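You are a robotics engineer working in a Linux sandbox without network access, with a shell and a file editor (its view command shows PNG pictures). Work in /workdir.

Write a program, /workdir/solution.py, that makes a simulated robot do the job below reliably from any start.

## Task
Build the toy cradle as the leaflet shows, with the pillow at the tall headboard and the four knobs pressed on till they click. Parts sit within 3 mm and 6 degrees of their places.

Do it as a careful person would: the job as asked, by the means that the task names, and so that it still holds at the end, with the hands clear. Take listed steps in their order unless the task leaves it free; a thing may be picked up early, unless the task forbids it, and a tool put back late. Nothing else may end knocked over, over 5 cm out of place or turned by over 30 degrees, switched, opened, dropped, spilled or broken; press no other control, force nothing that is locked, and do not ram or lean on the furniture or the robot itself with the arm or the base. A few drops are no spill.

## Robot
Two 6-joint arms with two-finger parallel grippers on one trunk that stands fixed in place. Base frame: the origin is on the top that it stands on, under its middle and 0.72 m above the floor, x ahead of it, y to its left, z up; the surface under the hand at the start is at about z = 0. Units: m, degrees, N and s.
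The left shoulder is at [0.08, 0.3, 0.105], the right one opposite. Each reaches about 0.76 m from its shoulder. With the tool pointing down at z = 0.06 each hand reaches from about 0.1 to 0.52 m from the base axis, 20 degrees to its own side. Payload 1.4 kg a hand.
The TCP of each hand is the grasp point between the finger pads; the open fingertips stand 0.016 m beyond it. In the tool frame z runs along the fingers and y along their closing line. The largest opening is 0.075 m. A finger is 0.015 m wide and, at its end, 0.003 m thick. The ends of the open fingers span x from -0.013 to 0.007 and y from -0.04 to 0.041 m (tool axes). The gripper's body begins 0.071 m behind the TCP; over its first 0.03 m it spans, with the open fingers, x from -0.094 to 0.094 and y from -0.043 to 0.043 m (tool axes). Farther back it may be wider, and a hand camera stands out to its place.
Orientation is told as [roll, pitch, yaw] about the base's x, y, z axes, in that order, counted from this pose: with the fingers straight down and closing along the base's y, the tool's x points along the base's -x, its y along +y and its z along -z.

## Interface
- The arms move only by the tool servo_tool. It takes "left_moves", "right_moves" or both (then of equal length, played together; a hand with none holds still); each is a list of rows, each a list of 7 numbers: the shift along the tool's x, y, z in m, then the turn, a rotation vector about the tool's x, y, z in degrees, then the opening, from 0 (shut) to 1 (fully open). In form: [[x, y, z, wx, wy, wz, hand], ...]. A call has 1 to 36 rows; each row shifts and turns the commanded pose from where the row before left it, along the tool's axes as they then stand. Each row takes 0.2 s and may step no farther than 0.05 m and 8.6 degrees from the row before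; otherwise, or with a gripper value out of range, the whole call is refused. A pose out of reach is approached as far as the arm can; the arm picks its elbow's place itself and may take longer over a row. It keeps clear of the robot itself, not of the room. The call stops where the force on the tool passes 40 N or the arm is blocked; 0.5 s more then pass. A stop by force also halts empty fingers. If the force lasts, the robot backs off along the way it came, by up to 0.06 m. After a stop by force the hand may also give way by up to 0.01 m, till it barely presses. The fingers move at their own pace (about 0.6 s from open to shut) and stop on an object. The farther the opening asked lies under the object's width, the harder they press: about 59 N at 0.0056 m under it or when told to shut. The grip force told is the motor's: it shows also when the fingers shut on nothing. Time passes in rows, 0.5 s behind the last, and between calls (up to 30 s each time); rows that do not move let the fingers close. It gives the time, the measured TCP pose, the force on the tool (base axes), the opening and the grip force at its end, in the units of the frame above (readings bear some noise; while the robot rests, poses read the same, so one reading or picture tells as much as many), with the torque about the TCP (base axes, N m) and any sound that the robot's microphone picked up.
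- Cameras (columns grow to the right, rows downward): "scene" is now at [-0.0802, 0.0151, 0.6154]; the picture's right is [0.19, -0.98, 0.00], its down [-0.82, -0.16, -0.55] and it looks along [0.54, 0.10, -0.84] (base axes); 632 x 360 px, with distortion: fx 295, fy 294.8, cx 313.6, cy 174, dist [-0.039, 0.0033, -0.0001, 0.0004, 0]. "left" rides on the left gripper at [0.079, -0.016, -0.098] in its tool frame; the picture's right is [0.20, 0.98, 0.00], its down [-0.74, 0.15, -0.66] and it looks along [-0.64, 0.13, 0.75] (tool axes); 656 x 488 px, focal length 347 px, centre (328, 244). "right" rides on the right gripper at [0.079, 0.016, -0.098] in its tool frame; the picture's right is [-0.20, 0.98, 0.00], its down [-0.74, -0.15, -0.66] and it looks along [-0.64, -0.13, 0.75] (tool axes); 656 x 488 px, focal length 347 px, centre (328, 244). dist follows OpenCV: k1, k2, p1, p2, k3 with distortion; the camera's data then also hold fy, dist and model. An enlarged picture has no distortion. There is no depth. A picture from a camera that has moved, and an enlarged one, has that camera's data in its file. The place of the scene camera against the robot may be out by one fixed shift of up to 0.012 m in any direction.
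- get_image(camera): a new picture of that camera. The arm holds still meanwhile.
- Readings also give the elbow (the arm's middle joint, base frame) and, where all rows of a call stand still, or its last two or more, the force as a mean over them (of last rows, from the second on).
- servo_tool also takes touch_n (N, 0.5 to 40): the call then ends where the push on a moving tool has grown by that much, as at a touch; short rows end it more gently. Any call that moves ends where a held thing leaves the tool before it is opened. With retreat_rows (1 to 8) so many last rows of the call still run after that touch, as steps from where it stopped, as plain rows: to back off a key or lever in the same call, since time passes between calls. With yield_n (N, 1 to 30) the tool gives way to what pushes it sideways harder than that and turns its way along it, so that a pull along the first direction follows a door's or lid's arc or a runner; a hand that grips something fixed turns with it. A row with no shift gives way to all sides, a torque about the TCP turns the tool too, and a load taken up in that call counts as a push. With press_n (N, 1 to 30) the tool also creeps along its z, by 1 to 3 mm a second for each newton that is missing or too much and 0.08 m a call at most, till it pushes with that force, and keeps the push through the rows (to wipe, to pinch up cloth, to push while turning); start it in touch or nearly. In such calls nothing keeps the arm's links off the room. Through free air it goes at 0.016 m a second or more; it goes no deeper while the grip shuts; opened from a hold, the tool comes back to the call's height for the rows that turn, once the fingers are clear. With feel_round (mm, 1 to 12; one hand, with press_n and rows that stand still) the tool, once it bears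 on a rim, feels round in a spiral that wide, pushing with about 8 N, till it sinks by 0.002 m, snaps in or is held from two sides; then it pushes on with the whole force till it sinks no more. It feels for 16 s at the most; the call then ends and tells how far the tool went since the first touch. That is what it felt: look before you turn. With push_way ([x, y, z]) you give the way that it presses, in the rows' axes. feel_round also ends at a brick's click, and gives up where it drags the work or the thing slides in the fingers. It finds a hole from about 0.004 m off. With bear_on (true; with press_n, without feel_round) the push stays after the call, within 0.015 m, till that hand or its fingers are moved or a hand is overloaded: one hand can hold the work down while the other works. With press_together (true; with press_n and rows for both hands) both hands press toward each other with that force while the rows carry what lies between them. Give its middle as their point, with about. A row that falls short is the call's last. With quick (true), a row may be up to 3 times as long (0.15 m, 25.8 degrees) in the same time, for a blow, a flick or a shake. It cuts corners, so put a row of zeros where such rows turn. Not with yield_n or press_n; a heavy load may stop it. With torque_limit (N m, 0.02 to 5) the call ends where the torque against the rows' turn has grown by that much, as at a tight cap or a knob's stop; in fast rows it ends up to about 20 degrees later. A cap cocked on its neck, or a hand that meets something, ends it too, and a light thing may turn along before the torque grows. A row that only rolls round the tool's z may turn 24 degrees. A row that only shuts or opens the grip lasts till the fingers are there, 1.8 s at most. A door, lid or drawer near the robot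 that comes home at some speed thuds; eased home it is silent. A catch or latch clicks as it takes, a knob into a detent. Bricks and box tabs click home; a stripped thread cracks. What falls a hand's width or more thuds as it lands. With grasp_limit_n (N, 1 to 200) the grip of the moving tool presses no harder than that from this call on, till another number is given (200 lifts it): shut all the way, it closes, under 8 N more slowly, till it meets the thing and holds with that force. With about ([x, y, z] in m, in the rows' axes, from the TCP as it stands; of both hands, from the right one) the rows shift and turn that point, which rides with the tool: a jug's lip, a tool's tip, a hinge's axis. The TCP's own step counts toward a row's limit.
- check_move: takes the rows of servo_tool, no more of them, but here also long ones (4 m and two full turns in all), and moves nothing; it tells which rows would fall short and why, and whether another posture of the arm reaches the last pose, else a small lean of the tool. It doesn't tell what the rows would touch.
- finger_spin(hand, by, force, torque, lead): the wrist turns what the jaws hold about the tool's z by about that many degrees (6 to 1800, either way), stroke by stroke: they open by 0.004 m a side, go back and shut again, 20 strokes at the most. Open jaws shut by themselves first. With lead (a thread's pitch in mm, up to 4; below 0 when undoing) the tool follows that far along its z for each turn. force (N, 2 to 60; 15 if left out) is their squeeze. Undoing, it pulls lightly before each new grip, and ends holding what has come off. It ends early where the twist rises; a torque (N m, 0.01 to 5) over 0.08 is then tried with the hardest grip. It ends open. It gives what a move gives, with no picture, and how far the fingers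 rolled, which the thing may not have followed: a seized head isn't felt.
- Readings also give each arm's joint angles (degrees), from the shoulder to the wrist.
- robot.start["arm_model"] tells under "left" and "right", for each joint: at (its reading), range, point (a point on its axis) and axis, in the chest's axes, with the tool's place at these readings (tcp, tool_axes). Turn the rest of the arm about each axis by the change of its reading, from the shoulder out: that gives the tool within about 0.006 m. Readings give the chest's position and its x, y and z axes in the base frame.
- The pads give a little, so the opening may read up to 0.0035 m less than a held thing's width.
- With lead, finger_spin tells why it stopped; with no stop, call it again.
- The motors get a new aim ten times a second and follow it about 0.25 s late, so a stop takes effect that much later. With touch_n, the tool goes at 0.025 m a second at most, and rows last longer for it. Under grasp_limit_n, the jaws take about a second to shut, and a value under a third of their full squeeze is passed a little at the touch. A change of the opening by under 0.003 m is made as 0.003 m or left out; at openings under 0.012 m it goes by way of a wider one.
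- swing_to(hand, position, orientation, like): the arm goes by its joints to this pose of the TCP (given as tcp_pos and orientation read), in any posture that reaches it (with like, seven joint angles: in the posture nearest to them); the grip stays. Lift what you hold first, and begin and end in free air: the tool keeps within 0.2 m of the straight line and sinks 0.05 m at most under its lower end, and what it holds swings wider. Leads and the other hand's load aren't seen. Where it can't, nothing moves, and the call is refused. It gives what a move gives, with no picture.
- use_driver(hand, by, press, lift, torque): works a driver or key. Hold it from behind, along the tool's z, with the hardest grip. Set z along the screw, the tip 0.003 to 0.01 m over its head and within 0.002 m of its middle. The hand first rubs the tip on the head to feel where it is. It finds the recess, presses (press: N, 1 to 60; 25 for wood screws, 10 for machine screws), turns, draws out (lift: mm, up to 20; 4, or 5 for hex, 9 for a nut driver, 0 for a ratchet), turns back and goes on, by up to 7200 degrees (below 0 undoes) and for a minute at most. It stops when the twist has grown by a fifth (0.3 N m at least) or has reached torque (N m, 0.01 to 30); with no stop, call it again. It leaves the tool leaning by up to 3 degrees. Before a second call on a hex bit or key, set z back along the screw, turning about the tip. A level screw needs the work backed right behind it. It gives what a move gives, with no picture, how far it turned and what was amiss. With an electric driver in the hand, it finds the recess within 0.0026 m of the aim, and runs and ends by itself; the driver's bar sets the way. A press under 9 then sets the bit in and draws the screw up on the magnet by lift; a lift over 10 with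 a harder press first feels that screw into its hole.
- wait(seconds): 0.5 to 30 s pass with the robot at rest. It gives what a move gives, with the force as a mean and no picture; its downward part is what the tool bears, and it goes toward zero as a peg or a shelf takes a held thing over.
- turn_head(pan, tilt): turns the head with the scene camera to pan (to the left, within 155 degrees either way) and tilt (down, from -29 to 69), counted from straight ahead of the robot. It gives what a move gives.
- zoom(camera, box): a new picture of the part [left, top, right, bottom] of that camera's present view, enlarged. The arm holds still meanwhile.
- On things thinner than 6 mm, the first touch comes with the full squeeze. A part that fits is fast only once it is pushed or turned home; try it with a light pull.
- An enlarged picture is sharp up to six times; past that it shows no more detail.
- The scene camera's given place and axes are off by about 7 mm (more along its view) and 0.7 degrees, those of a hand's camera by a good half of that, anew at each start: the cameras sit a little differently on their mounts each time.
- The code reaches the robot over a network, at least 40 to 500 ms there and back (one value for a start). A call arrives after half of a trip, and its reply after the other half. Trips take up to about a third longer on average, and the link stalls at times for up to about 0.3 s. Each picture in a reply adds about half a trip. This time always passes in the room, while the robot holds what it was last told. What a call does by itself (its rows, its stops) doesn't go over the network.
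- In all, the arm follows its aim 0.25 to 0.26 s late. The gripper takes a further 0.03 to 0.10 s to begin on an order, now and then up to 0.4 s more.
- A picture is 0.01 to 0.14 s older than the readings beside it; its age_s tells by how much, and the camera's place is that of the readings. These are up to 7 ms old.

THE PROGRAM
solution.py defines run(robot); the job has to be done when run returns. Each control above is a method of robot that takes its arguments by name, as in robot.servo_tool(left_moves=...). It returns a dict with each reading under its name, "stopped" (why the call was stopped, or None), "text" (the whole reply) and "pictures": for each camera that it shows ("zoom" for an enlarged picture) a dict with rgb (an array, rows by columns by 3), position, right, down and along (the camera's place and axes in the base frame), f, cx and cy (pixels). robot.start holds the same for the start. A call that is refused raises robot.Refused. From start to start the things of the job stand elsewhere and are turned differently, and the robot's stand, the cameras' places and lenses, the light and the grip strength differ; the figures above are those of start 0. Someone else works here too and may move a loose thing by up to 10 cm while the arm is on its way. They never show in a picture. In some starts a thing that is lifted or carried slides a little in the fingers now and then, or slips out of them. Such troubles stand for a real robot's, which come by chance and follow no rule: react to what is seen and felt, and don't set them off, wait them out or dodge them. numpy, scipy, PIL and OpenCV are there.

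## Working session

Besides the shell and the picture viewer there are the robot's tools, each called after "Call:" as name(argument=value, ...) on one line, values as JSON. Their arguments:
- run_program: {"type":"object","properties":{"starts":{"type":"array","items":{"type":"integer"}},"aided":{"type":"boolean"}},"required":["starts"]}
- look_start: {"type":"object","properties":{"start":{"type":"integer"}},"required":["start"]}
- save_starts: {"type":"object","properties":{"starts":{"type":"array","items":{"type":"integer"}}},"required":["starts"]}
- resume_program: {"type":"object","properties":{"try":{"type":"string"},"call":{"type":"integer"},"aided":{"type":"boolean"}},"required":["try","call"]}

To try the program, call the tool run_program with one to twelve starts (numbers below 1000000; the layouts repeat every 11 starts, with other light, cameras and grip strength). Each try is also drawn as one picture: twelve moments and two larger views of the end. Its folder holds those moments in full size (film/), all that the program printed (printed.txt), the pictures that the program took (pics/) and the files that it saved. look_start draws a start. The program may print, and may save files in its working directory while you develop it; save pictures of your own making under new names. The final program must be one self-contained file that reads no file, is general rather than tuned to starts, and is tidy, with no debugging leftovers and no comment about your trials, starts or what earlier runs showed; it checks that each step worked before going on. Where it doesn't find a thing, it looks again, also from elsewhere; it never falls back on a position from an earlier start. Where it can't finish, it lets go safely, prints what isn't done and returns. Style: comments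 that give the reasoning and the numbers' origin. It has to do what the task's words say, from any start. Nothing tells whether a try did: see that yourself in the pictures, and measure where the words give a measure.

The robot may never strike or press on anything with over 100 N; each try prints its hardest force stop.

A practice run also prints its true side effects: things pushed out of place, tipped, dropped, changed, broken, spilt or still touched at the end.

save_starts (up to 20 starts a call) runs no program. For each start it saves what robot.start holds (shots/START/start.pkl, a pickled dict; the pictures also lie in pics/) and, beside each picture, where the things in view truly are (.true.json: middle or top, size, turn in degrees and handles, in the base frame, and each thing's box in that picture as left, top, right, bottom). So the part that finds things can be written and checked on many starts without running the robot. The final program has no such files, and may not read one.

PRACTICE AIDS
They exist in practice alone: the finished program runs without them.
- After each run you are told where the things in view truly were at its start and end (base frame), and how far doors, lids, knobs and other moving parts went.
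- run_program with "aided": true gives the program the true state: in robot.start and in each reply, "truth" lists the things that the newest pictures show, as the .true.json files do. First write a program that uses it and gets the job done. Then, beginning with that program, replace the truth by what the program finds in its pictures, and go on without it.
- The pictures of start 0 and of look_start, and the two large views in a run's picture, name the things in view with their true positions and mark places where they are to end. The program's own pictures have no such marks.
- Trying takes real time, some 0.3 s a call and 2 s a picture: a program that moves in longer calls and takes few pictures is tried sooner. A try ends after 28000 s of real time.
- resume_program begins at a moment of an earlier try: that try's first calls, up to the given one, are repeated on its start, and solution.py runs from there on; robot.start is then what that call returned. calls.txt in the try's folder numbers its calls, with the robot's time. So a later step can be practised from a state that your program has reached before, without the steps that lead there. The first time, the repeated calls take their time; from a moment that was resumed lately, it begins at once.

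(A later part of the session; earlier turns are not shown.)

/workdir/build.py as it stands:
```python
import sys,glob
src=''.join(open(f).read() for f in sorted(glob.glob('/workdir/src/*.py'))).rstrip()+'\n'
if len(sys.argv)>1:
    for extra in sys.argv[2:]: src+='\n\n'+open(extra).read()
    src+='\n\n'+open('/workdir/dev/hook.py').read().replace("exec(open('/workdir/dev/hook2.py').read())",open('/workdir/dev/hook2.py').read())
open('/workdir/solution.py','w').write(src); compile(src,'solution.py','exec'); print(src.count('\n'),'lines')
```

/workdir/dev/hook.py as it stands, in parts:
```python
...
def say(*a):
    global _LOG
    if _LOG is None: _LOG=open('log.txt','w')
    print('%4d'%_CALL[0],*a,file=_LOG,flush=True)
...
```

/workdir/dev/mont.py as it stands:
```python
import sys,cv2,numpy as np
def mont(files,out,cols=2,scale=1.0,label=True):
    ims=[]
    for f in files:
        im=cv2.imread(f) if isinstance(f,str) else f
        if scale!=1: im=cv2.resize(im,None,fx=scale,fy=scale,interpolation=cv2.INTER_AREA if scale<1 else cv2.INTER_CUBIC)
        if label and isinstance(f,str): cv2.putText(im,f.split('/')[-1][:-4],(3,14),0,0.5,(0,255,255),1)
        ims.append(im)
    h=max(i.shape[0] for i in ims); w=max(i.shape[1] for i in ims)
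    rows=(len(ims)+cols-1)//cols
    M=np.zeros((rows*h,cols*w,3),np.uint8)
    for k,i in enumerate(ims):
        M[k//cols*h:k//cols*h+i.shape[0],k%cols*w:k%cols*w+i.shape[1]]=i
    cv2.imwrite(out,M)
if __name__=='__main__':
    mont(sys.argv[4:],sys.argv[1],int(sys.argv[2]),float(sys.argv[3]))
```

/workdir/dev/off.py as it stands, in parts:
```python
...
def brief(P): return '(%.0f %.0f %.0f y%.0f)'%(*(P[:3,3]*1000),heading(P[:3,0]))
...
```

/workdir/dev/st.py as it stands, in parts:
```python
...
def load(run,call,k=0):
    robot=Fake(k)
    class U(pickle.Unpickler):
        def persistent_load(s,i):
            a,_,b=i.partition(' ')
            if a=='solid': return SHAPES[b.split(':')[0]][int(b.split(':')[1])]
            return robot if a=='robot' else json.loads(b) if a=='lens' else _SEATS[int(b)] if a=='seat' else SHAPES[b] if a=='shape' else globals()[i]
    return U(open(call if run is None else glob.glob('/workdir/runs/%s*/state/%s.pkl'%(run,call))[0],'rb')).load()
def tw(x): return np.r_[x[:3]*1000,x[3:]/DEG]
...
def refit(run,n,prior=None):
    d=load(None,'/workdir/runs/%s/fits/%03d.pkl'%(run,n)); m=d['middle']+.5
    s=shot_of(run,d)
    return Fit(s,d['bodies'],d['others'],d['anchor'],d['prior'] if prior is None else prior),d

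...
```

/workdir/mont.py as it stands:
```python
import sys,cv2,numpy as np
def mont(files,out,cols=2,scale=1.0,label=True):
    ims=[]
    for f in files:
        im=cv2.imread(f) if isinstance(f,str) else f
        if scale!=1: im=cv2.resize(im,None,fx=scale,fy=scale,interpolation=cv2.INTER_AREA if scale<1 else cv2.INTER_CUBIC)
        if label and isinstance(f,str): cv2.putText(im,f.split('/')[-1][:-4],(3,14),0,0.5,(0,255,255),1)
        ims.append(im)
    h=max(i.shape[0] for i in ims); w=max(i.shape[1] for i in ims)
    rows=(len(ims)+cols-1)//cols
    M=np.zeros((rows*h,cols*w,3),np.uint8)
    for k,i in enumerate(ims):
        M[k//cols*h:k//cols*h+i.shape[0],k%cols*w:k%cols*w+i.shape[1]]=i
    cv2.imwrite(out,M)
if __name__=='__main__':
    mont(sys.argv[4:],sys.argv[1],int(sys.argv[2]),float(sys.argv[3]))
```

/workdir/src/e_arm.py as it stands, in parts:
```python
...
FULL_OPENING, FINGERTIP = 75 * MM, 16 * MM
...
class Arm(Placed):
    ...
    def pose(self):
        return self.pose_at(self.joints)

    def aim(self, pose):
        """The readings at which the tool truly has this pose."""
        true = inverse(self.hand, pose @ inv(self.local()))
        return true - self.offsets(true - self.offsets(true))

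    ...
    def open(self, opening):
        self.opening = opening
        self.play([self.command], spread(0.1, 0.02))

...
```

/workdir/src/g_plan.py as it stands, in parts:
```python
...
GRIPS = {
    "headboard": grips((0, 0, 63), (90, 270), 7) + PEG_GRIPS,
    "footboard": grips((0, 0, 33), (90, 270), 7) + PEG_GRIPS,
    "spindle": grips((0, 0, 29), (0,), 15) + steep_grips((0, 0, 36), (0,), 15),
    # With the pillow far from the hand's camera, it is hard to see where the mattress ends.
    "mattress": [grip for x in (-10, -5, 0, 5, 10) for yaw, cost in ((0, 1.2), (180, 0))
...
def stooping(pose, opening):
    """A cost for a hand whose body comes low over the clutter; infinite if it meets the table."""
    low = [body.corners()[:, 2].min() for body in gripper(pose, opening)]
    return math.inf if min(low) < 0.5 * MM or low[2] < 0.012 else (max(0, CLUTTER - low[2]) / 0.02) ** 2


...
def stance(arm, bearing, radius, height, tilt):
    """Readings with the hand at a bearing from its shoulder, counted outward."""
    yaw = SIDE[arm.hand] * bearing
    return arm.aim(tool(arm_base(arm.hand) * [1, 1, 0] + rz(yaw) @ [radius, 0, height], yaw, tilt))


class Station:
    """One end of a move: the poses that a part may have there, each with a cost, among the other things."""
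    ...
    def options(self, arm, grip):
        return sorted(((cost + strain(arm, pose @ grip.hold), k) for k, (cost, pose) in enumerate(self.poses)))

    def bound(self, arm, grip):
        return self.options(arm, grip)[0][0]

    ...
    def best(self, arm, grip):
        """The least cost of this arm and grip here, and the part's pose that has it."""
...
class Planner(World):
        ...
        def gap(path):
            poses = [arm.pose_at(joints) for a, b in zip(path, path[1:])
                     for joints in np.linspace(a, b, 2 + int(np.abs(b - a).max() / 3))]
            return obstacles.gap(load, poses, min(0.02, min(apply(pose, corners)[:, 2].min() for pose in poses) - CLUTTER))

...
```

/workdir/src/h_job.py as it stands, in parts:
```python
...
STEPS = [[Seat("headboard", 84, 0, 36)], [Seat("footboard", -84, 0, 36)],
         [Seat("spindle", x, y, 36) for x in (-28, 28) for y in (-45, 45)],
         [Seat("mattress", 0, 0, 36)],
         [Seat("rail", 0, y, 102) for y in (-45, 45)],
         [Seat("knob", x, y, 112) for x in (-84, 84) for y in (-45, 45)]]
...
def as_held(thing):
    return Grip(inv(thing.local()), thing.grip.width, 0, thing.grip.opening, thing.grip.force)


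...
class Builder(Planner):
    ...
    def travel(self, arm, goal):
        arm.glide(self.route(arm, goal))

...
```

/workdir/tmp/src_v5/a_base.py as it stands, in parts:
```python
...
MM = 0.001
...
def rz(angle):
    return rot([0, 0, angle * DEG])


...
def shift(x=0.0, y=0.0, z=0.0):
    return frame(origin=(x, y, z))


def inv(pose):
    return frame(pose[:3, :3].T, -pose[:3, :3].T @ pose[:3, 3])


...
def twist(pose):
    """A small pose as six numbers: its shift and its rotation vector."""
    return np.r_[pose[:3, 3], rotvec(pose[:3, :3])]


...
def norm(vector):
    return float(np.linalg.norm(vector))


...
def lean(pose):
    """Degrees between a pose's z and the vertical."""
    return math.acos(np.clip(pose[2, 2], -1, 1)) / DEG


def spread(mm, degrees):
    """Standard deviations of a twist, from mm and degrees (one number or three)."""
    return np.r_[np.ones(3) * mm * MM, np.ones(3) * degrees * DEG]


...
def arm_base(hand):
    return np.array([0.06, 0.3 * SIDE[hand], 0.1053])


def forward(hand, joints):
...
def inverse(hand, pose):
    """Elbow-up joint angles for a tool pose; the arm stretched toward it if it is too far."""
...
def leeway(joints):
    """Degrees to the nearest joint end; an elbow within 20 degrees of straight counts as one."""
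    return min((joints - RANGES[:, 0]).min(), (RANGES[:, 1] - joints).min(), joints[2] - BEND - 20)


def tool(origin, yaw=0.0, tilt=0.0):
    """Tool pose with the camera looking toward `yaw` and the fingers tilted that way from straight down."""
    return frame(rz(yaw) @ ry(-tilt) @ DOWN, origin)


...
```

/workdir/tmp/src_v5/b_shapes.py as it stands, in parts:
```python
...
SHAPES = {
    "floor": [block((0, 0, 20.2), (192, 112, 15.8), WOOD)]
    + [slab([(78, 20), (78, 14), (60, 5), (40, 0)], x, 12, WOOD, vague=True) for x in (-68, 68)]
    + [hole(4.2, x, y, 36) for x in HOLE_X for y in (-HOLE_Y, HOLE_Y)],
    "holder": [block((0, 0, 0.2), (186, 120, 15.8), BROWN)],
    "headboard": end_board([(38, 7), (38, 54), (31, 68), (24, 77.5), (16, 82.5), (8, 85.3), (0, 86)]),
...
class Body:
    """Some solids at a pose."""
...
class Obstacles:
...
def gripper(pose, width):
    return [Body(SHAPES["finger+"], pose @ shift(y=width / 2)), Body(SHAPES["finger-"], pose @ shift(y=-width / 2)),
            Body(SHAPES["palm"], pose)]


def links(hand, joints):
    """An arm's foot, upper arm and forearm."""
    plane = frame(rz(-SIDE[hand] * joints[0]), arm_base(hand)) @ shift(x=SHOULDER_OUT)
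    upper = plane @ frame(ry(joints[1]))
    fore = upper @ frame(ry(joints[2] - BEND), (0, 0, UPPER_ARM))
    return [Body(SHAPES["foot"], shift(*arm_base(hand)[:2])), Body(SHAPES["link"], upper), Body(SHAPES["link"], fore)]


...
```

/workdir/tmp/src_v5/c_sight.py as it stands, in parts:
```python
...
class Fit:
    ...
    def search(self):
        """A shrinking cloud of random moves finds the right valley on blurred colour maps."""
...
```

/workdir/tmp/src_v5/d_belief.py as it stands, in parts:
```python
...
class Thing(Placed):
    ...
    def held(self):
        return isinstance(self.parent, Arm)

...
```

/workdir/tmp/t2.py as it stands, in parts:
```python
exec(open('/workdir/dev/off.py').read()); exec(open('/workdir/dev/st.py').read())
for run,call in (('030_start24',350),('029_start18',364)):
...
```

```bash
cd /workdir; cat > tmp/t1.py <<'E'
exec(open('/workdir/dev/off.py').read())
B=[Body(SHAPES['floor'],np.eye(4))]+[Body(SHAPES[s.kind],s.pose) for st in STEPS[:3] for s in st]
O=Obstacles(B); M=shift(z=.036)
def g(pose,w): return O.gap(gripper(np.eye(4),w*MM),[shift(z=h*MM)@M@pose for h in range(0,100,5)],.012)*1000
for yaw in (0,45,90,135,180):
  for x in (-20,-10,0,10):
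    print(yaw,x,' '.join( '%5.1f'%g(tool(np.array([x,0,15])*MM,yaw,t)@shift(z=-FINGERTIP),4) for t in range(-20,41,10)))
E
python3 tmp/t1.py
```

```text
0 -20  -2.0  -3.3   9.7  12.0  12.0  10.6  -5.6
0 -10  -3.4  -2.1   5.7  12.0  12.0  12.0   2.0
0 0  -2.2  -3.3   1.3  12.0  12.0  12.0   9.7
0 10  -3.2  -2.9  -2.2   9.7  12.0  11.1  11.1
45 -20  -3.4  -2.4   1.2  10.5   5.0  -1.8  -4.3
45 -10  -3.4  -4.0  -2.3   9.4  11.0   1.5  -3.6
45 0  -4.2  -0.8  -0.6   4.3  12.0   6.0  -5.3
45 10  -4.2  -3.4  -3.4  -0.7   8.2  11.0  -1.3
90 -20  -3.5  -2.2  -2.2  -1.1   8.4   2.2  -3.6
90 -10  -3.3  -3.0  -4.2  -1.0   8.3   2.9  -3.6
90 0  -2.7  -1.8   1.0   4.7  11.0   2.0  -2.8
90 10  -3.3  -3.0  -4.2  -1.0   8.3   2.9  -3.6
135 -20  -3.4  -3.0  -1.4   2.2   6.4   6.4   3.4
135 -10  -4.2  -3.4  -3.4  -1.0   8.2  11.0  -1.3
135 0  -4.2  -0.8  -0.6   4.3  12.0   5.1  -3.4
135 10  -5.9  -4.0  -2.3   9.4   6.2  -2.3  -2.5
180 -20  -3.5  -0.7  11.0   7.1   6.6   5.9   2.8
180 -10  -3.2   0.0  12.0  12.0  12.0  10.8   9.2
180 0  -2.1  -1.7  12.0  12.0  12.0  12.0   8.0
180 10  -2.3  -3.5  12.0  12.0  12.0  12.0   0.4
```

```bash
cd /workdir; L=runs/030_start23/log.txt; awk '($1>=786 && $1<=795) || ($1>=850 && $1<=895)' $L | grep -v "settle err" | grep -v guess | cut -c1-130 | tail -62
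```

```text
 786       #547 scene sees knob n=45 sup 0.62 fill 0.99 sur 3.5 [  2.09  10.78   3.98  46.71 -18.96  -4.25]
 786       #548 scene sees knob n=52 sup 0.27 fill 0.86 sur 1.5 [  0.08  -2.49   0.49 -28.83  -0.85   3.02]
 786       #549 scene sees knob n=48 sup 0.65 fill 0.96 sur 2.8 [ -1.8   -3.4    5.85 -28.32  18.72   1.99]
 786       #550 scene sees knob n=45 sup 0.60 fill 0.97 sur 2.6 [  5.62  -0.27  -0.51   4.53 -18.79 -20.46]
 786       #551 scene sees knob n=48 sup 0.60 fill 0.97 sur 2.3 [  4.69  -5.02  -1.89 -10.29 -14.13  -7.22]
 786       #552 scene sees knob n=47 sup 0.66 fill 0.97 sur 2.4 [ -0.38  -5.69  -0.63 -18.89  -0.51   0.75]
 786       #553 scene sees knob n=48 sup 0.56 fill 0.97 sur 2.4 [ -4.19  -3.46  -0.41 -12.79  13.56   4.73]
 786       #554 scene sees knob n=46 sup 0.59 fill 0.97 sur 2.5 [-5.27  0.25 -0.33  1.6  18.51 15.42]
 786       #555 scene sees knob n=48 sup 0.62 fill 0.97 sur 2.4 [-4.44  5.04 -1.49 12.41 14.08 -1.96]
 786       #556 scene sees knob n=47 sup 0.62 fill 0.97 sur 2.4 [ 0.41  6.8  -1.61 18.31  1.32 -1.77]
 786       #557 scene sees knob n=48 sup 0.62 fill 0.97 sur 2.4 [  4.87   4.64  -1.61  13.07 -13.09  10.93]
 786 seek knob True (376.5 -605.0 8.4 yaw 116.0 lean 83.4)
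 788 stopover 10.337596779535577
 788 PICK knob right cost 5.7 tilt -50 at [-2.3   0.   13.07] (376.5 -605.0 8.4 yaw 116.0 lean 83.4)
 790       #558 scene sees knob n=5 sup 0.00 fill 0.78 sur 0.0 [0. 0. 0. 0. 0. 0.]
 790       see -> None knob
 791       #559 right sees knob n=33 sup 0.97 fill 1.00 sur 1.5 [ 1.44  2.06  0.07  0.03 -0.12  0.11]
 795       #560 right sees knob n=7 sup 0.00 fill 1.00 sur 1.4 [-1.78  0.61 -0.36  0.04  0.12 -0.07]
 795       see -> None knob
 795 !! pick Setback the knob isn't where it was 
 850 stopover 10.330305226930047
 850 PICK knob right cost 5.1 tilt -70 at [-2.82  0.   13.97] (374.6 -605.9 8.4 yaw 116.2 lean 83.4)
 852       #718 scene sees knob n=47 sup 1.00 fill 1.00 sur 0.8 [-0.01 -0.08 -0.08  0.12 -0.   -0.01]
 853       #719 right sees knob n=38 sup 0.97 fill 1.00 sur 1.3 [ 1.23  1.17  1.   -0.13 -0.12  0.07]
 854       #720 right sees knob n=38 sup 0.97 fill 1.00 sur 1.2 [ 1.18  1.14  0.96 -0.12 -0.12  0.07]
 858       #721 right sees knob n=22 sup 0.95 fill 1.00 sur 0.6 [ 0.45  0.53 -0.08 -0.11 -0.06  0.01]
 860       #722 right sees knob n=44 sup 0.91 fill 1.00 sur 0.7 [ 0.12  0.18 -0.16 -0.3  -0.03  0.02]
 862       #723 right sees knob n=47 sup 0.96 fill 1.00 sur 1.9 [ 0.55 -0.71  0.38 -0.18  0.   -0.  ]
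 864       #724 right sees knob n=47 sup 0.94 fill 1.00 sur 1.7 [-0.65  0.12 -0.24 -0.11 -0.03  0.01]
 866       #725 right sees knob n=48 sup 0.98 fill 1.00 sur 0.7 [ 0.25 -0.1   0.3   0.   -0.06 -0.01]
 866   home_in left 9.4 miss [-0.43  0.04 -0.43  0.05] n 4
 870   lower 9.4 went 13.6 F [-1.1 -0.1  0.1]
 871     shut w 18.2
 871   grasp w 18.2 off [-3.26 -0.   -3.67 -0.   -0.82 -0.  ]
 873       #726 right sees knob n=28 sup 0.96 fill 0.95 sur 1.4 [ 0.59  0.15  0.66  0.12 -0.4  -0.02]
 874       #727 scene sees knob n=0 sup 0.00 fill 0.00 sur 0.0 [0. 0. 0. 0. 0. 0.]
 874       see -> None knob
 874 FIT knob [ 84. -45. 112.]
 877       #728 scene sees floor n=209 sup 0.94 fill 0.96 sur 1.2 [ 0.05  0.03 -0.02 -0.01 -0.   -0.01]
 878       #729 right sees floor n=301 sup 0.91 fill 0.94 sur 3.7 [-2.61 -2.57  1.96 -0.75 -0.15  0.64]
 879       #730 right sees floor n=303 sup 0.91 fill 0.94 sur 2.0 [-2.63 -2.6   1.94 -0.78 -0.14  0.66]
 879       #731 right sees knob n=28 sup 1.00 fill 1.00 sur 0.8 [-0.19  0.08  0.16  0.08  0.21 -0.01]
 880       #732 scene sees floor n=217 sup 0.94 fill 0.96 sur 0.8 [ 0.02  0.01 -0.01 -0.01 -0.01 -0.01]
 880       #733 scene sees knob n=8 sup 1.00 fill 1.00 sur 1.0 [-0.05 -0.24  0.41  0.02  0.11  0.03]
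 880       see -> None knob
 884       #734 right sees floor n=306 sup 0.87 fill 0.94 sur 0.8 [-0.32  0.86 -0.12  0.   -0.02 -0.07]
 884       #735 right sees knob n=27 sup 1.00 fill 1.00 sur 0.5 [-0.15  0.    0.13 -0.02  0.25  0.  ]
 885       #736 scene sees floor n=245 sup 0.94 fill 0.96 sur 0.9 [ 0.02  0.01 -0.01 -0.02 -0.01  0.  ]
 885       #737 scene sees knob n=5 sup 0.00 fill 1.00 sur 0.0 [0. 0. 0. 0. 0. 0.]
 885       see -> None knob
 887       #738 right sees floor n=309 sup 0.89 fill 0.93 sur 2.1 [ 0.59 -0.37 -0.13  0.06 -0.05  0.12]
 887       #739 right sees knob n=27 sup 1.00 fill 0.99 sur 0.3 [-0.08  0.01  0.08 -0.    0.12  0.  ]
 888       #740 scene sees floor n=243 sup 0.95 fill 0.97 sur 0.9 [ 0.01  0.01 -0.01 -0.02 -0.01  0.  ]
 888       #741 scene sees knob n=5 sup 0.00 fill 1.00 sur 0.0 [0. 0. 0. 0. 0. 0.]
 888       see -> None knob
 890       #742 right sees floor n=301 sup 0.89 fill 0.93 sur 1.0 [-0.35 -0.02  0.19  0.01  0.01 -0.01]
 890       #743 right sees knob n=27 sup 1.00 fill 1.00 sur 0.3 [-0.05  0.02  0.05  0.01  0.09 -0.  ]
 891       #744 scene sees floor n=252 sup 0.94 fill 0.96 sur 0.9 [ 0.01  0.01 -0.01 -0.02 -0.01  0.  ]
 891       #745 scene sees knob n=6 sup 0.00 fill 1.00 sur 0.0 [0. 0. 0. 0. 0. 0.]
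 891       see -> None knob
 891   home_in left 3.5 miss [-0.03 -0.22] n 3 hold [ 1.02 -0.14 -0.09  0.02 -0.29  0.16]
 895   lower 8.5 went 4.6 F [ 1.4 -1.4 -0.5]
```

```bash
cd /workdir; R=runs/030_start23/fits; python3 mont.py tmp/m.png 3 0.7 $R/718.jpg $R/559.jpg $R/560.jpg $R/725.jpg $R/726.jpg $R/743.jpg
```

```text
(no output)
```

View /workdir/tmp/m.png

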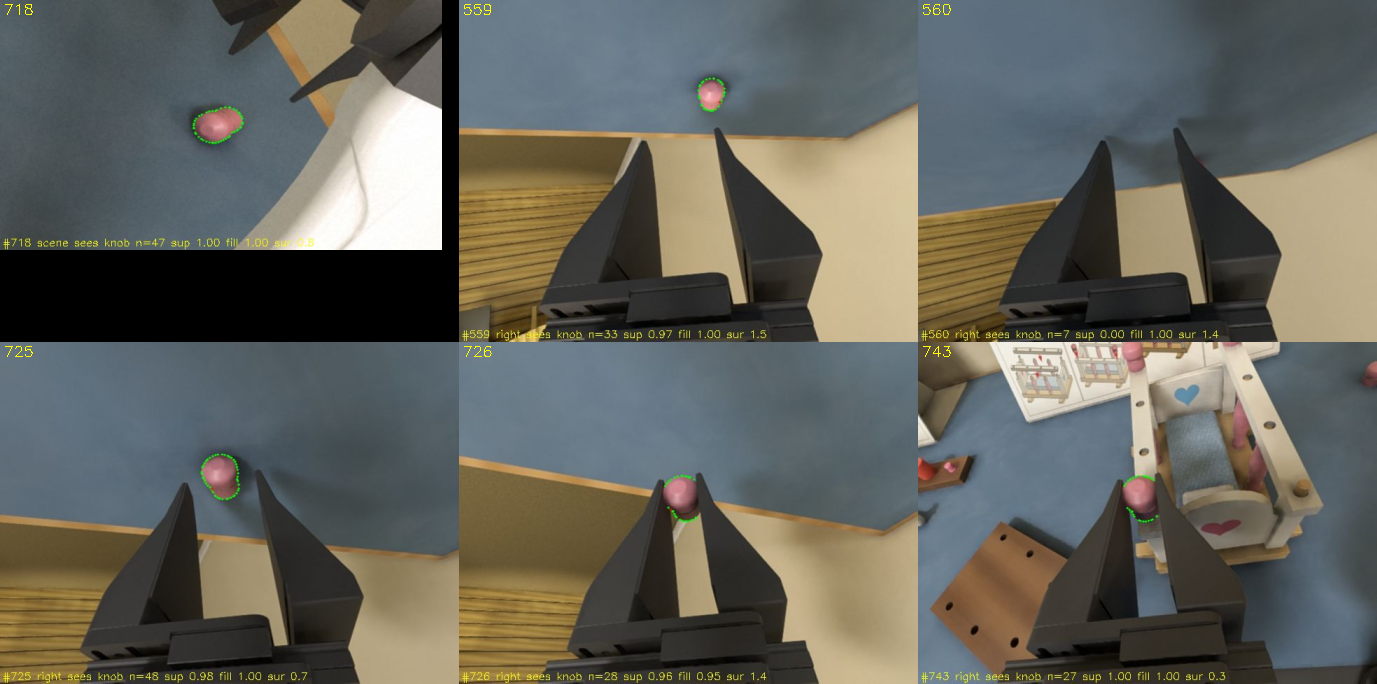

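```bash
cd /workdir; cat > tmp/probe.py <<'E'
def RESUME(w):
    import pickle
    r=w.robot; out=[]
    r.get_image(camera='scene'); say('NOTE',[t for t in r.truth if 'knob' in t['name']])
    arm=w.arms[1]; rng=np.random.default_rng(0)
    for n in range(110):
        Q=[]
        while len(Q)<8:
            if n<70: P=tool(arm_base('right')*[1,1,0]+rz(0)@[rng.uniform(.08,.24),0,rng.uniform(.02,.25)],rng.uniform(-180,180),rng.uniform(-25,45)); q=inverse('right',P); q[0]=rng.uniform(-40,40)
            else: P=tool((rng.uniform(-.08,.22),rng.uniform(-.2,.1),rng.uniform(.02,.25)),rng.uniform(-180,180),rng.uniform(-25,45)); q=inverse('right',P)
            if leeway(q)>3: Q.append(q)
        for q in Q[:4]:
            s=twist(inv(forward('right',arm.command))@forward('right',q))/spread(1000,1)
            t=r._r.check_move(right_moves=[s.tolist()+[0.4]])['text']; out.append((q,t))
    pickle.dump(out,open('probe.pkl','wb'))
E
echo "030_start23 786" > dev/resume.txt; ls runs/030_start23/state | sort -n | tr '\n' ' '; python3 build.py dev tmp/probe.py
```

```text
18.pkl 88.pkl 142.pkl 188.pkl 233.pkl 282.pkl 327.pkl 366.pkl 411.pkl 463.pkl 518.pkl 574.pkl 623.pkl 670.pkl 712.pkl 744.pkl 775.pkl 782.pkl 798.pkl 814.pkl 830.pkl 845.pkl 937.pkl 995.pkl 1054.pkl 2092 lines
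```

```bash
cd /workdir; echo "030_start23 798" > dev/resume.txt; sed -n '795,801p' runs/030_start23/calls.txt | cut -c1-120
```

```text
795 2008.9 s get_image
796 2010.3 s servo_tool
797 2011.8 s servo_tool
798 2018.0 s servo_tool
799 2021.0 s servo_tool
800 2021.3 s zoom
801 2022.0 s zoom
```

Call:
resume_program(try="030_start23", call=798, aided=true)

```text
start 23: the program ran to its end; ended at 2154 s after 441 calls; force stops 0; side effects: none; picture: runs/031_start23/film.png
truly, at the start (base frame, m): cradle floor middle [0.273, -0.191, 0.018], turned 0.0 degrees; headboard middle [0.206, 0.078, 0.054], turned -122.0 degrees; footboard middle [0.179, 0.036, 0.053], turned -122.0 degrees; spindle middle [0.127, 0.01, 0.048], turned -122.0 degrees; spindle middle [0.177, -0.023, 0.048], turned -122.0 degrees; spindle middle [0.102, -0.029, 0.048], turned -122.0 degrees; spindle middle [0.152, -0.061, 0.048], turned -122.0 degrees; cradle mattress middle [0.59, -0.474, 0.013], turned -7.0 degrees; cradle rail middle [0.415, -0.138, 0.005], turned 97.0 degrees; cradle rail middle [0.262, -0.396, 0.005], turned 9.0 degrees; cradle knob middle [0.337, -0.343, 0.012], turned -24.0 degrees; cradle knob middle [0.391, -0.42, 0.012], turned 62.0 degrees; steel weight middle [0.388, 0.28, 0.025], turned -90.0 degrees; steel weight middle [0.388, 0.32, 0.025], turned -90.0 degrees; voice drum middle [0.388, 0.235, 0.025], turned -90.0 degrees; parts holder middle [0.388, 0.255, 0.006], turned -90.0 degrees
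truly, at the end (base frame, m): cradle floor middle [0.272, -0.192, 0.018], turned 1.0 degrees; headboard middle [0.188, -0.193, 0.074], turned -179.0 degrees; footboard middle [0.356, -0.191, 0.073], turned -179.0 degrees; spindle middle [0.3, -0.236, 0.068], turned -179.0 degrees; spindle middle [0.299, -0.147, 0.068], turned -164.0 degrees; spindle middle [0.244, -0.237, 0.068], turned -179.0 degrees; spindle middle [0.243, -0.147, 0.068], turned -149.0 degrees; cradle mattress middle [0.272, -0.192, 0.049], turned 1.0 degrees; cradle rail middle [0.272, -0.147, 0.107], turned 1.0 degrees; cradle rail middle [0.272, -0.237, 0.107], turned 1.0 degrees; cradle knob middle [0.356, -0.236, 0.124], turned 4.0 degrees; cradle knob middle [0.391, -0.42, 0.012], turned 62.0 degrees; cradle knob middle [0.382, -0.587, 0.01], turned -173.0 degrees; cradle knob middle [0.355, -0.146, 0.124], turned -20.0 degrees; doll head middle [0.228, 0.675, 0.03], turned -90.0 degrees; doll back middle [0.228, 0.775, 0.012], turned -90.0 degrees
```

```bash
cd /workdir; cut -c1-900 runs/031_start23/log.txt | head -3; cat > tmp/t3.py <<'E'
exec(open('/workdir/dev/off.py').read()); exec(open('/workdir/dev/st.py').read())
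import re,collections
out=pickle.load(open('/workdir/runs/031_start23/probe.pkl','rb'))
c=collections.Counter(re.sub(r'[-\d.]+','#',t)[:230] for q,t in out)
for k,v in c.most_common(8): print(v,repr(k))
for n in (718,725):
    d=load(None,'/workdir/runs/030_start23/fits/%03d.pkl'%n)
    f,d=refit('030_start23',n,d['prior']+np.diag(spread(1.5,8)**2)); print(n,f.support,lean(f.pose),tw(f.twist))
E
python3 tmp/t3.py
```

```text
 799 NOTE [{'name': 'cradle knob', 'centre': [0.356, -0.236, 0.124], 'size': [0.02, 0.02, 0.024], 'yaw': 4.0, 'tilt': 0, 'foot_top_z': [0.112, 0.136]}, {'name': 'cradle knob', 'centre': [0.391, -0.42, 0.012], 'size': [0.02, 0.02, 0.024], 'yaw': 62.0, 'tilt': 0, 'foot_top_z': [0.0, 0.024]}, {'name': 'cradle knob', 'centre': [0.382, -0.587, 0.01], 'size': [0.02, 0.02, 0.024], 'yaw': -173.0, 'tilt': 81, 'foot_top_z': [-0.005, 0.024]}, {'name': 'cradle knob', 'centre': [0.355, -0.146, 0.124], 'size': [0.02, 0.02, 0.024], 'yaw': -20.0, 'tilt': 0, 'foot_top_z': [0.112, 0.136]}]
 799 END clock 0 cpu 1
165 'every row is in reach'
165 "right hand would fall short: row # (row #: the arm would meet the robot's body; short by # m and # degrees; another posture of the arm reaches the last pose)"
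56 "right hand would fall short: row # (row #: the arm would meet the robot's body; short by # m and # degrees; no clear posture reaches the last pose from here; it does with the tool turned by [#, #, #] degrees about the base axes)"
40 "right hand would fall short: row # (row #: the arm would meet the robot's body; short by # m and # degrees; no clear posture reaches the last pose from here)"
14 'right hand would fall short: row # (row #: joint # at its end (# is at the shoulder); short by # m and # degrees; another posture of the arm reaches the last pose)'
718 0.9782608695652174 80.27086294229595 [ 0.3  -0.14  0.2  -0.43 -3.13 -1.  ]
725 0.9795918367346939 81.60441845574836 [ 0.23 -0.13  0.74  0.37 -1.78 -2.06]
```

```bash
cd /workdir; cat > tmp/t3.py <<'E'
exec(open('/workdir/dev/off.py').read()); exec(open('/workdir/dev/st.py').read())
w=load('030_start23',623); k=[t for t in w.things if t.held()][0]; a=k.parent
seat=[s for s in STEPS[5] if np.allclose(s.pose[:3,3]*1000,[84,45,112])][0]
st=Station(w,k,w.floor.pose()@seat.pose,True); g=as_held(k); c,p=st.best(a,g); P=p@g.hold; q=a.aim(P); print(c,q,P[:3,3])
G=gripper(np.eye(4),.02)
for name,b in zip(('foot','upper','fore'),links(a.hand,q)): print(name,Obstacles([b]).gap(G,[P],.1))
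print('mast',Obstacles([Body(SHAPES['mast'],np.eye(4))]).gap(G,[P],.1))
E
python3 tmp/t3.py; cat > tmp/probe.py <<'E'
def RESUME(w):
    import pickle
    r=w.robot; out=[]
    arm=w.arms[1]; rng=np.random.default_rng(0)
    w.travel(arm,stance(arm,30,0.3,0.2,10))
    def row(A,B): return (twist(inv(A)@B)/spread(1000,1)).tolist()+[0.4]
    base=arm_base('right')*[1,1,0]; H=forward('right',arm.command)
    while len(out)<420:
        b=rng.uniform(-40,40) if len(out)<260 else rng.uniform(50,125)
        yaw,tilt,z=rng.uniform(-115,115),rng.uniform(-25,45),rng.uniform(.02,.22)
        A=tool(base+rz(b)@[.3,0,z],b+yaw,tilt); B=tool(base+rz(b)@[.06,0,z],b+yaw,tilt); path=[tool(base+rz(b/2-15)@[.3,0,.2],b/2-15+yaw/2,10),A,B]
        if b>45:
            x,y=rng.uniform(-.06,.1),rng.uniform(-.16,0)
            B=tool((x,y,z),b+yaw,tilt); A=tool((x+.25,y,z),b+yaw,tilt); path=[tool((.3,-.2,.2),(b+yaw)/2,10),A,B]
        if leeway(inverse('right',A))<5: continue
        t=r._r.check_move(right_moves=[row(p,q) for p,q in zip([H]+path,path)])['text']; out.append((A,B,t))
    pickle.dump(out,open('probe.pkl','wb'))
E
python3 build.py dev tmp/probe.py
```

```text
0.07866931024224166 [ 25.48 -49.76 133.14  66.2   87.61  -9.22] [ 0.18 -0.24  0.13]
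foot 0.022195048332004603
upper -0.020180316884217182
fore -0.01033906676824023
mast 0.1
2094 lines
```

Call:
resume_program(try="030_start23", call=798)

```text
start 23: the program ran to its end; ended at 2151 s after 421 calls; force stops 0; side effects: none; picture: runs/032_start23/film.png
truly, at the start (base frame, m): cradle floor middle [0.273, -0.191, 0.018], turned 0.0 degrees; headboard middle [0.206, 0.078, 0.054], turned -122.0 degrees; footboard middle [0.179, 0.036, 0.053], turned -122.0 degrees; spindle middle [0.127, 0.01, 0.048], turned -122.0 degrees; spindle middle [0.177, -0.023, 0.048], turned -122.0 degrees; spindle middle [0.102, -0.029, 0.048], turned -122.0 degrees; spindle middle [0.152, -0.061, 0.048], turned -122.0 degrees; cradle mattress middle [0.59, -0.474, 0.013], turned -7.0 degrees; cradle rail middle [0.415, -0.138, 0.005], turned 97.0 degrees; cradle rail middle [0.262, -0.396, 0.005], turned 9.0 degrees; cradle knob middle [0.337, -0.343, 0.012], turned -24.0 degrees; cradle knob middle [0.391, -0.42, 0.012], turned 62.0 degrees; steel weight middle [0.388, 0.28, 0.025], turned -90.0 degrees; steel weight middle [0.388, 0.32, 0.025], turned -90.0 degrees; voice drum middle [0.388, 0.235, 0.025], turned -90.0 degrees; parts holder middle [0.388, 0.255, 0.006], turned -90.0 degrees
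truly, at the end (base frame, m): cradle floor middle [0.272, -0.192, 0.018], turned 1.0 degrees; headboard middle [0.188, -0.193, 0.074], turned -179.0 degrees; footboard middle [0.356, -0.191, 0.073], turned -179.0 degrees; spindle middle [0.3, -0.236, 0.068], turned -179.0 degrees; spindle middle [0.299, -0.147, 0.068], turned -164.0 degrees; spindle middle [0.244, -0.237, 0.068], turned -179.0 degrees; spindle middle [0.243, -0.147, 0.068], turned -149.0 degrees; cradle mattress middle [0.272, -0.192, 0.049], turned 1.0 degrees; cradle rail middle [0.272, -0.147, 0.107], turned 1.0 degrees; cradle rail middle [0.272, -0.237, 0.107], turned 1.0 degrees; cradle knob middle [0.356, -0.236, 0.124], turned 4.0 degrees; cradle knob middle [0.391, -0.42, 0.012], turned 62.0 degrees; cradle knob middle [0.382, -0.587, 0.01], turned -173.0 degrees; cradle knob middle [0.355, -0.146, 0.124], turned -20.0 degrees; doll head middle [0.228, 0.675, 0.03], turned -90.0 degrees; doll back middle [0.228, 0.775, 0.012], turned -90.0 degrees
```

```bash
cd /workdir; cat > tmp/t3.py <<'E'
exec(open('/workdir/dev/off.py').read())
import re,collections
out=pickle.load(open('/workdir/runs/032_start23/probe.pkl','rb'))
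c=collections.Counter(re.sub(r'[\d.]+ (m|degrees)','#',t)[:110] for A,B,t in out)
for k,v in c.most_common(9): print(v,repr(k))
G=gripper(np.eye(4),.03); D=[]
for i,(A,B,t) in enumerate(out):
    m=re.search(r"short: row 3 \(row 3: the arm would meet the robot's body; short by ([\d.]+) m and ([\d.]+)",t)
    if not m: continue
    d,a=float(m.group(1)),float(m.group(2)); u=A[:3,3]-B[:3,3]; P=shift(*u/norm(u)*d)@B; q=inverse('right',P)
    L=links('right',q); gs=[Obstacles([b]).gap(G,[P],.1)*1000 for b in L[:2]+[Body(SHAPES['mast'],np.eye(4))]]
    D.append((i,P,q,a))
    if len(D)%6==0: print(i,'r %.0f z %.0f'%(norm(P[:2,3]-arm_base('right')[:2])*1000,P[2,3]*1000),'ang',a,q.round(0),'lee %.0f'%leeway(q),np.round(gs))
pickle.dump(D,open('/workdir/tmp/bound.pkl','wb')); print(len(D))
E
python3 tmp/t3.py
```

```text
248 "right hand would fall short: row 3 (row 3: the arm would meet the robot's body; short by # and #; no clear pos"
82 'right hand would fall short: row 3 (row 3: joint 4 at its end (1 is at the shoulder); short by # and #; no cle'
64 'every row is in reach'
13 'right hand would fall short: row 3 (row 3: joint 6 at its end (1 is at the shoulder); short by # and #; no cle'
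5 'right hand would fall short: row 3 (row 3: joint 4, 6 at its end (1 is at the shoulder); short by # and #; no '
3 'right hand would fall short: row 3 (row 3: joint 4 at its end (1 is at the shoulder); short by # and #; anothe'
3 "right hand would fall short: row 3 (row 3: the arm would meet the robot's body; short by # and #; another post"
1 'right hand would fall short: row 1, 3 (row 1: joint 4 at its end (1 is at the shoulder); short by # and #; no '
1 'right hand would fall short: row 1, 3 (row 1: joint 4 at its end (1 is at the shoulder); short by # and #; ano'
10 r 115 z 68 ang 0.0 [ -56.  -35.  142.   78.   60. -101.] lee 10 [  0.  -2. 100.]
22 r 101 z 103 ang 0.0 [ 30. -24. 130.  79.  91.  -9.] lee 9 [ 22. -24. 100.]
30 r 93 z 98 ang 0.0 [ 26. -23. 133.  82.  96. -30.] lee 6 [ 13.  -3. 100.]
38 r 120 z 65 ang 0.0 [ 44. -50. 148.  66. 117.  57.] lee 22 [-11.  -9. 100.]
47 r 127 z 60 ang 0.0 [ 24. -51. 151.  66. 129.  70.] lee 22 [-14. -17. 100.]
56 r 89 z 105 ang 0.0 [-37. -43. 135.  79.  96.  30.] lee 9 [  4. -20. 100.]
66 r 123 z 54 ang 0.0 [ 23. -39. 146.  69. 119.  82.] lee 19 [ -1.  -7. 100.]
76 r 80 z 75 ang 0.0 [ 16. -30. 139.  75.  89.  14.] lee 13 [ 10. -41. 100.]
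84 r 140 z 23 ang 0.0 [-10.   1. 133.  61.  93. -10.] lee 27 [ 11. -12. 100.]
92 r 109 z 50 ang 0.0 [ 47. -27. 146.  69. 101. -53.] lee 19 [ -7. -11. 100.]
102 r 99 z 96 ang 0.0 [-55. -38. 136.  80.  94.  58.] lee 8 [  4.   4. 100.]
109 r 88 z 69 ang 0.0 [-39. -35. 141.  72.  91.  21.] lee 16 [  1. -34. 100.]
117 r 118 z 60 ang 0.0 [ 37. -31. 145.  79. 128. 111.] lee 7 [ -7. -10. 100.]
124 r 191 z 60 ang 0.0 [-20. -27. 140.  48.  84. -16.] lee 35 [ -9. -15. 100.]
132 r 103 z 85 ang 0.0 [ -1. -39. 139.  80.  92.  76.] lee 8 [  8.   2. 100.]
140 r 159 z 57 ang 0.0 [-21. -24. 138.  57.  86. -26.] lee 31 [-10. -16. 100.]
151 r 184 z 26 ang 0.0 [-11. -23. 145.  41.  93.  10.] lee 30 [-16. -12. 100.]
161 r 113 z 88 ang 0.0 [-10. -42. 139.  77.  66. -76.] lee 11 [ 12.   5. 100.]
168 r 99 z 28 ang 0.0 [-63.  -8. 142.  64.  81.  25.] lee 24 [  6. -16. 100.]
175 r 89 z 119 ang 0.0 [-36. -42. 131.  83.  97.  41.] lee 5 [  4.   4. 100.]
184 r 129 z 23 ang 0.0 [  8. -45. 158.  58.  53. -75.] lee 17 [-15. -13. 100.]
194 r 125 z 69 ang 0.0 [-45. -46. 146.  68.  60. -66.] lee 20 [  3.  -7. 100.]
200 r 174 z 34 ang 0.0 [-13. -22. 142.  48.  84. -27.] lee 33 [-19. -16. 100.]
210 r 137 z 127 ang 0.0 [-40. -46. 133.  68.  77. -26.] lee 20 [ 22. -22. 100.]
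218 r 95 z 50 ang 0.0 [-68. -15. 142.  70.  80.  30.] lee 18 [  2.  -7. 100.]
226 r 107 z 94 ang 0.0 [-19. -42. 138.  80.  66. -79.] lee 8 [ 13.   5. 100.]
242 r 90 z 102 ang 0.0 [-41. -21. 136.  85.  75.  35.] lee 3 [ 11.  -0. 100.]
251 r 118 z 30 ang 0.0 [-19.   3. 134.  66.  98. -17.] lee 22 [ 11. -24. 100.]
259 r 126 z 22 ang 0.0 [ 20. -36. 155.  62. 129.  91.] lee 20 [ -7. -11. 100.]
276 r 260 z 85 ang 0.0 [88. 14. 99. 74. 89.  9.] lee 14 [100.  47.  -6.]
289 r 199 z 39 ang 0.0 [ 97.  -8. 133.  57.  84.  66.] lee 31 [57. 73.  3.]
300 r 241 z 76 ang 0.0 [102. -13. 130.  55. 128.  76.] lee 33 [72. 91.  0.]
312 r 224 z 146 ang 0.0 [100.  -7. 106.  79.  88. -57.] lee 9 [ 92.  82. -29.]
323 r 208 z 92 ang 0.0 [ 96.  -9. 120.  65.  92.  21.] lee 23 [ 56.  30. -19.]
340 r 271 z 149 ang 0.0 [ 89.  -9. 107.  65.  74. -42.] lee 23 [ 89.  76. -26.]
354 r 291 z 98 ang 0.0 [ 88.  -5. 116.  49.  81. -23.] lee 39 [ 90.  68. -19.]
367 r 250 z 69 ang 0.0 [100.  -5. 123.  61. 122.  88.] lee 27 [ 83. 100. -13.]
380 r 217 z 79 ang 0.0 [ 99.  -9. 122.  61.  94.  35.] lee 27 [ 44.  39. -19.]
395 r 261 z 41 ang 0.0 [ 85.  -4. 127.  42.  84. -23.] lee 46 [64. 37. -5.]
404 r 266 z 81 ang 0.0 [ 82.  15. 101.  73.  83.  37.] lee 15 [100.  70.   2.]
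412 r 257 z 126 ang 0.0 [104. -32. 135.  37.  70. -22.] lee 40 [ 45.  37. -20.]
251
```

```bash
cd /workdir; cat > tmp/t3.py <<'E'
exec(open('/workdir/dev/off.py').read())
D=pickle.load(open('/workdir/tmp/bound.pkl','rb')); G=gripper(np.eye(4),.03)
a=[];b=[]
for i,P,q,ang in D:
    L=links('right',q); gs=[Obstacles([x]).gap(G,[P],.1)*1000 for x in L[:2]+[Body(SHAPES['mast'],np.eye(4))]]
    (a if i<260 else b).append((min(gs),i,*q.round(0),*np.round(gs)))
for x in (a,b):
    x=np.array(sorted(x)); print(np.percentile(x[:,0],[0,10,50,75,90,95,100])); print(x[-8:].round(0))
E
python3 tmp/t3.py
```

```text
[-41.74 -29.32  -8.57  -0.6    3.98   5.18  23.67]
[[  6.  85. -10. -41. 139.  74.  74. -64.  12.   6. 100.]
 [  6.  65.  15. -39. 137.  85.  71. -97.   7.   6. 100.]
 [  7. 104.  34. -39. 137.  82. 113.  91.   7.   7.  99.]
 [  8. 133.  18. -40. 139.  81.  91.  90.   8.   8.  94.]
 [  8.  71.  12. -41. 132.  85.  82. -68.  15.   8. 100.]
 [  8. 165.   7. -40. 138.  78.  71. -76.  13.   8. 100.]
 [ 23. 245. -60. -29. 151.  35.  51. -57.  23.  35. 100.]
 [ 24. 255.  79. -14. 147.  59. 112. -64.  24.  24.  57.]]
[-30.   -28.94 -18.13  -5.63   3.88  10.1   18.31]
[[  5. 369.  97.  -6. 136.  53.  96. -54.  51.  51.   5.]
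 [  7. 316.  87.  12. 123.  68.  94.  -8.  31.  11.   7.]
 [ 10. 269.  82.   4. 118.  67. 131. 104.  98. 100.  10.]
 [ 10. 305.  87.   1. 126.  51.  90.   7.  42.  35.  10.]
 [ 11. 288.  84.  11. 117.  58.  88.  17.  70.  49.  11.]
 [ 12. 272.  87.  13. 110.  58.  90.  -6. 100.  61.  12.]
 [ 14. 263.  85.   2. 127.  32.  87. -10.  65.  82.  14.]
 [ 18. 416.  80.  19. 107.  60.  87.  21. 100.  59.  18.]]
```

```bash
cd /workdir; ls runs/030_start26/state | sort -n | tr '\n' ' '; cat > tmp/t3.py <<'E'
exec(open('/workdir/dev/off.py').read()); exec(open('/workdir/dev/st.py').read())
w=load('030_start26',880); k=[t for t in w.things if t.kind=='knob' and not t.seat][0]; print(brief(k.pose()),lean(k.pose()))
st=Station(w,k,k.pose(),False)
for a in w.arms:
  for i,g in enumerate(GRIPS['knob']):
    o=[(c,j) for c,j in st.options(a,g) if c<1e9 and stooping(st.poses[j][1]@g.hold,g.opening)<1e9]
    if o: print(a.hand,i,len(o),st.best(a,g)[0],[(round(c,1),inverse(a.hand,st.poses[j][1]@g.hold).round(0)) for c,j in o[:1]])
E
python3 tmp/t3.py; awk '$1>=865 && $1<=877' runs/030_start26/log.txt | grep -v "scene sees knob" | cut -c1-150
```

```text
18.pkl 69.pkl 131.pkl 177.pkl 237.pkl 282.pkl 329.pkl 377.pkl 435.pkl 448.pkl 510.pkl 561.pkl 624.pkl 678.pkl 695.pkl 749.pkl 789.pkl 813.pkl 837.pkl 868.pkl 873.pkl 880.pkl 883.pkl 886.pkl 889.pkl 892.pkl 895.pkl (-1 -137 8 y-78) 83.3972148887341
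left 14 3 inf [(np.float64(0.3), array([96., 48., 58., 67., 92., 18.]))]
left 15 1 inf [(np.float64(0.3), array([99., 29., 94., 33., 99., 19.]))]
right 7 3 inf [(np.float64(0.0), array([110., -15., 140.,  51.,  90.,   8.]))]
right 8 3 inf [(np.float64(0.0), array([111., -26., 148.,  46.,  92.,   9.]))]
right 9 1 inf [(np.float64(0.0), array([114., -39., 154.,  42.,  95.,  11.]))]
right 10 1 inf [(np.float64(0.5), array([117., -54., 161.,  41.,  98.,  13.]))]
 865    >> servo_tool stopped in row 2 (right hand): the arm was blocked; the commanded pose is now the measured one ['stops so far: 5', 'stopped in r
 865 !! fit_in Setback stopped in row 2 (right hand): the arm was blocked; the commanded pose is now the measured one 
 866    >> servo_tool None ['stops so far: 5']
 867    >> servo_tool None ['stops so far: 5']
 868    >> servo_tool None ['stops so far: 5']
 869       #565 right sees knob n=36 sup 1.00 fill 0.96 sur 0.5 [ 0.03 -0.01  0.02 -0.03 -0.08  0.01]
 870       see -> None knob
 871    >> servo_tool stopped in row 8 (right hand): the held thing left the tool; the commanded pose is now the measured one ['heard: thud', 'stops s
 871 !! put_aside Setback stopped in row 8 (right hand): the held thing left the tool; the commanded pose is now the measured one 
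 872    >> servo_tool None ['stops so far: 5']
 873    >> servo_tool None ['stops so far: 5']
 874    >> servo_tool None ['stops so far: 5']
 875       #567 scene sees floor n=141 sup 0.77 fill 0.95 sur 0.4 [ 0.    0.01  0.   -0.    0.    0.01]
 875       #568 scene sees holder n=57 sup 1.00 fill 0.96 sur 0.1 [-0.    0.02  0.   -0.    0.   -0.02]
 876 guess [('1.08', '(1.0 -147.0 0.0 yaw 120.0 lean 0.0)'), ('0.54', '(379.0 498.0 0.0 yaw 48.0 lean 0.0)'), ('0.41', '(409.0 567.0 0.0 yaw 102.0 lea
 876 guess [('0.98', '(-2.0 -138.0 0.0 yaw 90.0 lean 0.0)'), ('0.69', '(352.0 468.0 0.0 yaw 180.0 lean 0.0)'), ('0.42', '(265.0 498.0 0.0 yaw -102.0 l
 876 guess [('1.05', '(1.0 -144.0 0.0 yaw -90.0 lean 0.0)'), ('0.66', '(367.0 486.0 0.0 yaw -174.0 lean 0.0)'), ('0.38', '(277.0 516.0 0.0 yaw 102.0 l
 876 guess [('0.94', '(-2.0 -132.0 0.0 yaw 90.0 lean 0.0)'), ('0.73', '(340.0 456.0 0.0 yaw -126.0 lean 0.0)'), ('0.43', '(256.0 483.0 0.0 yaw -102.0 
 877 seek knob True (-0.8 -137.5 8.4 yaw -78.2 lean 83.4)
```

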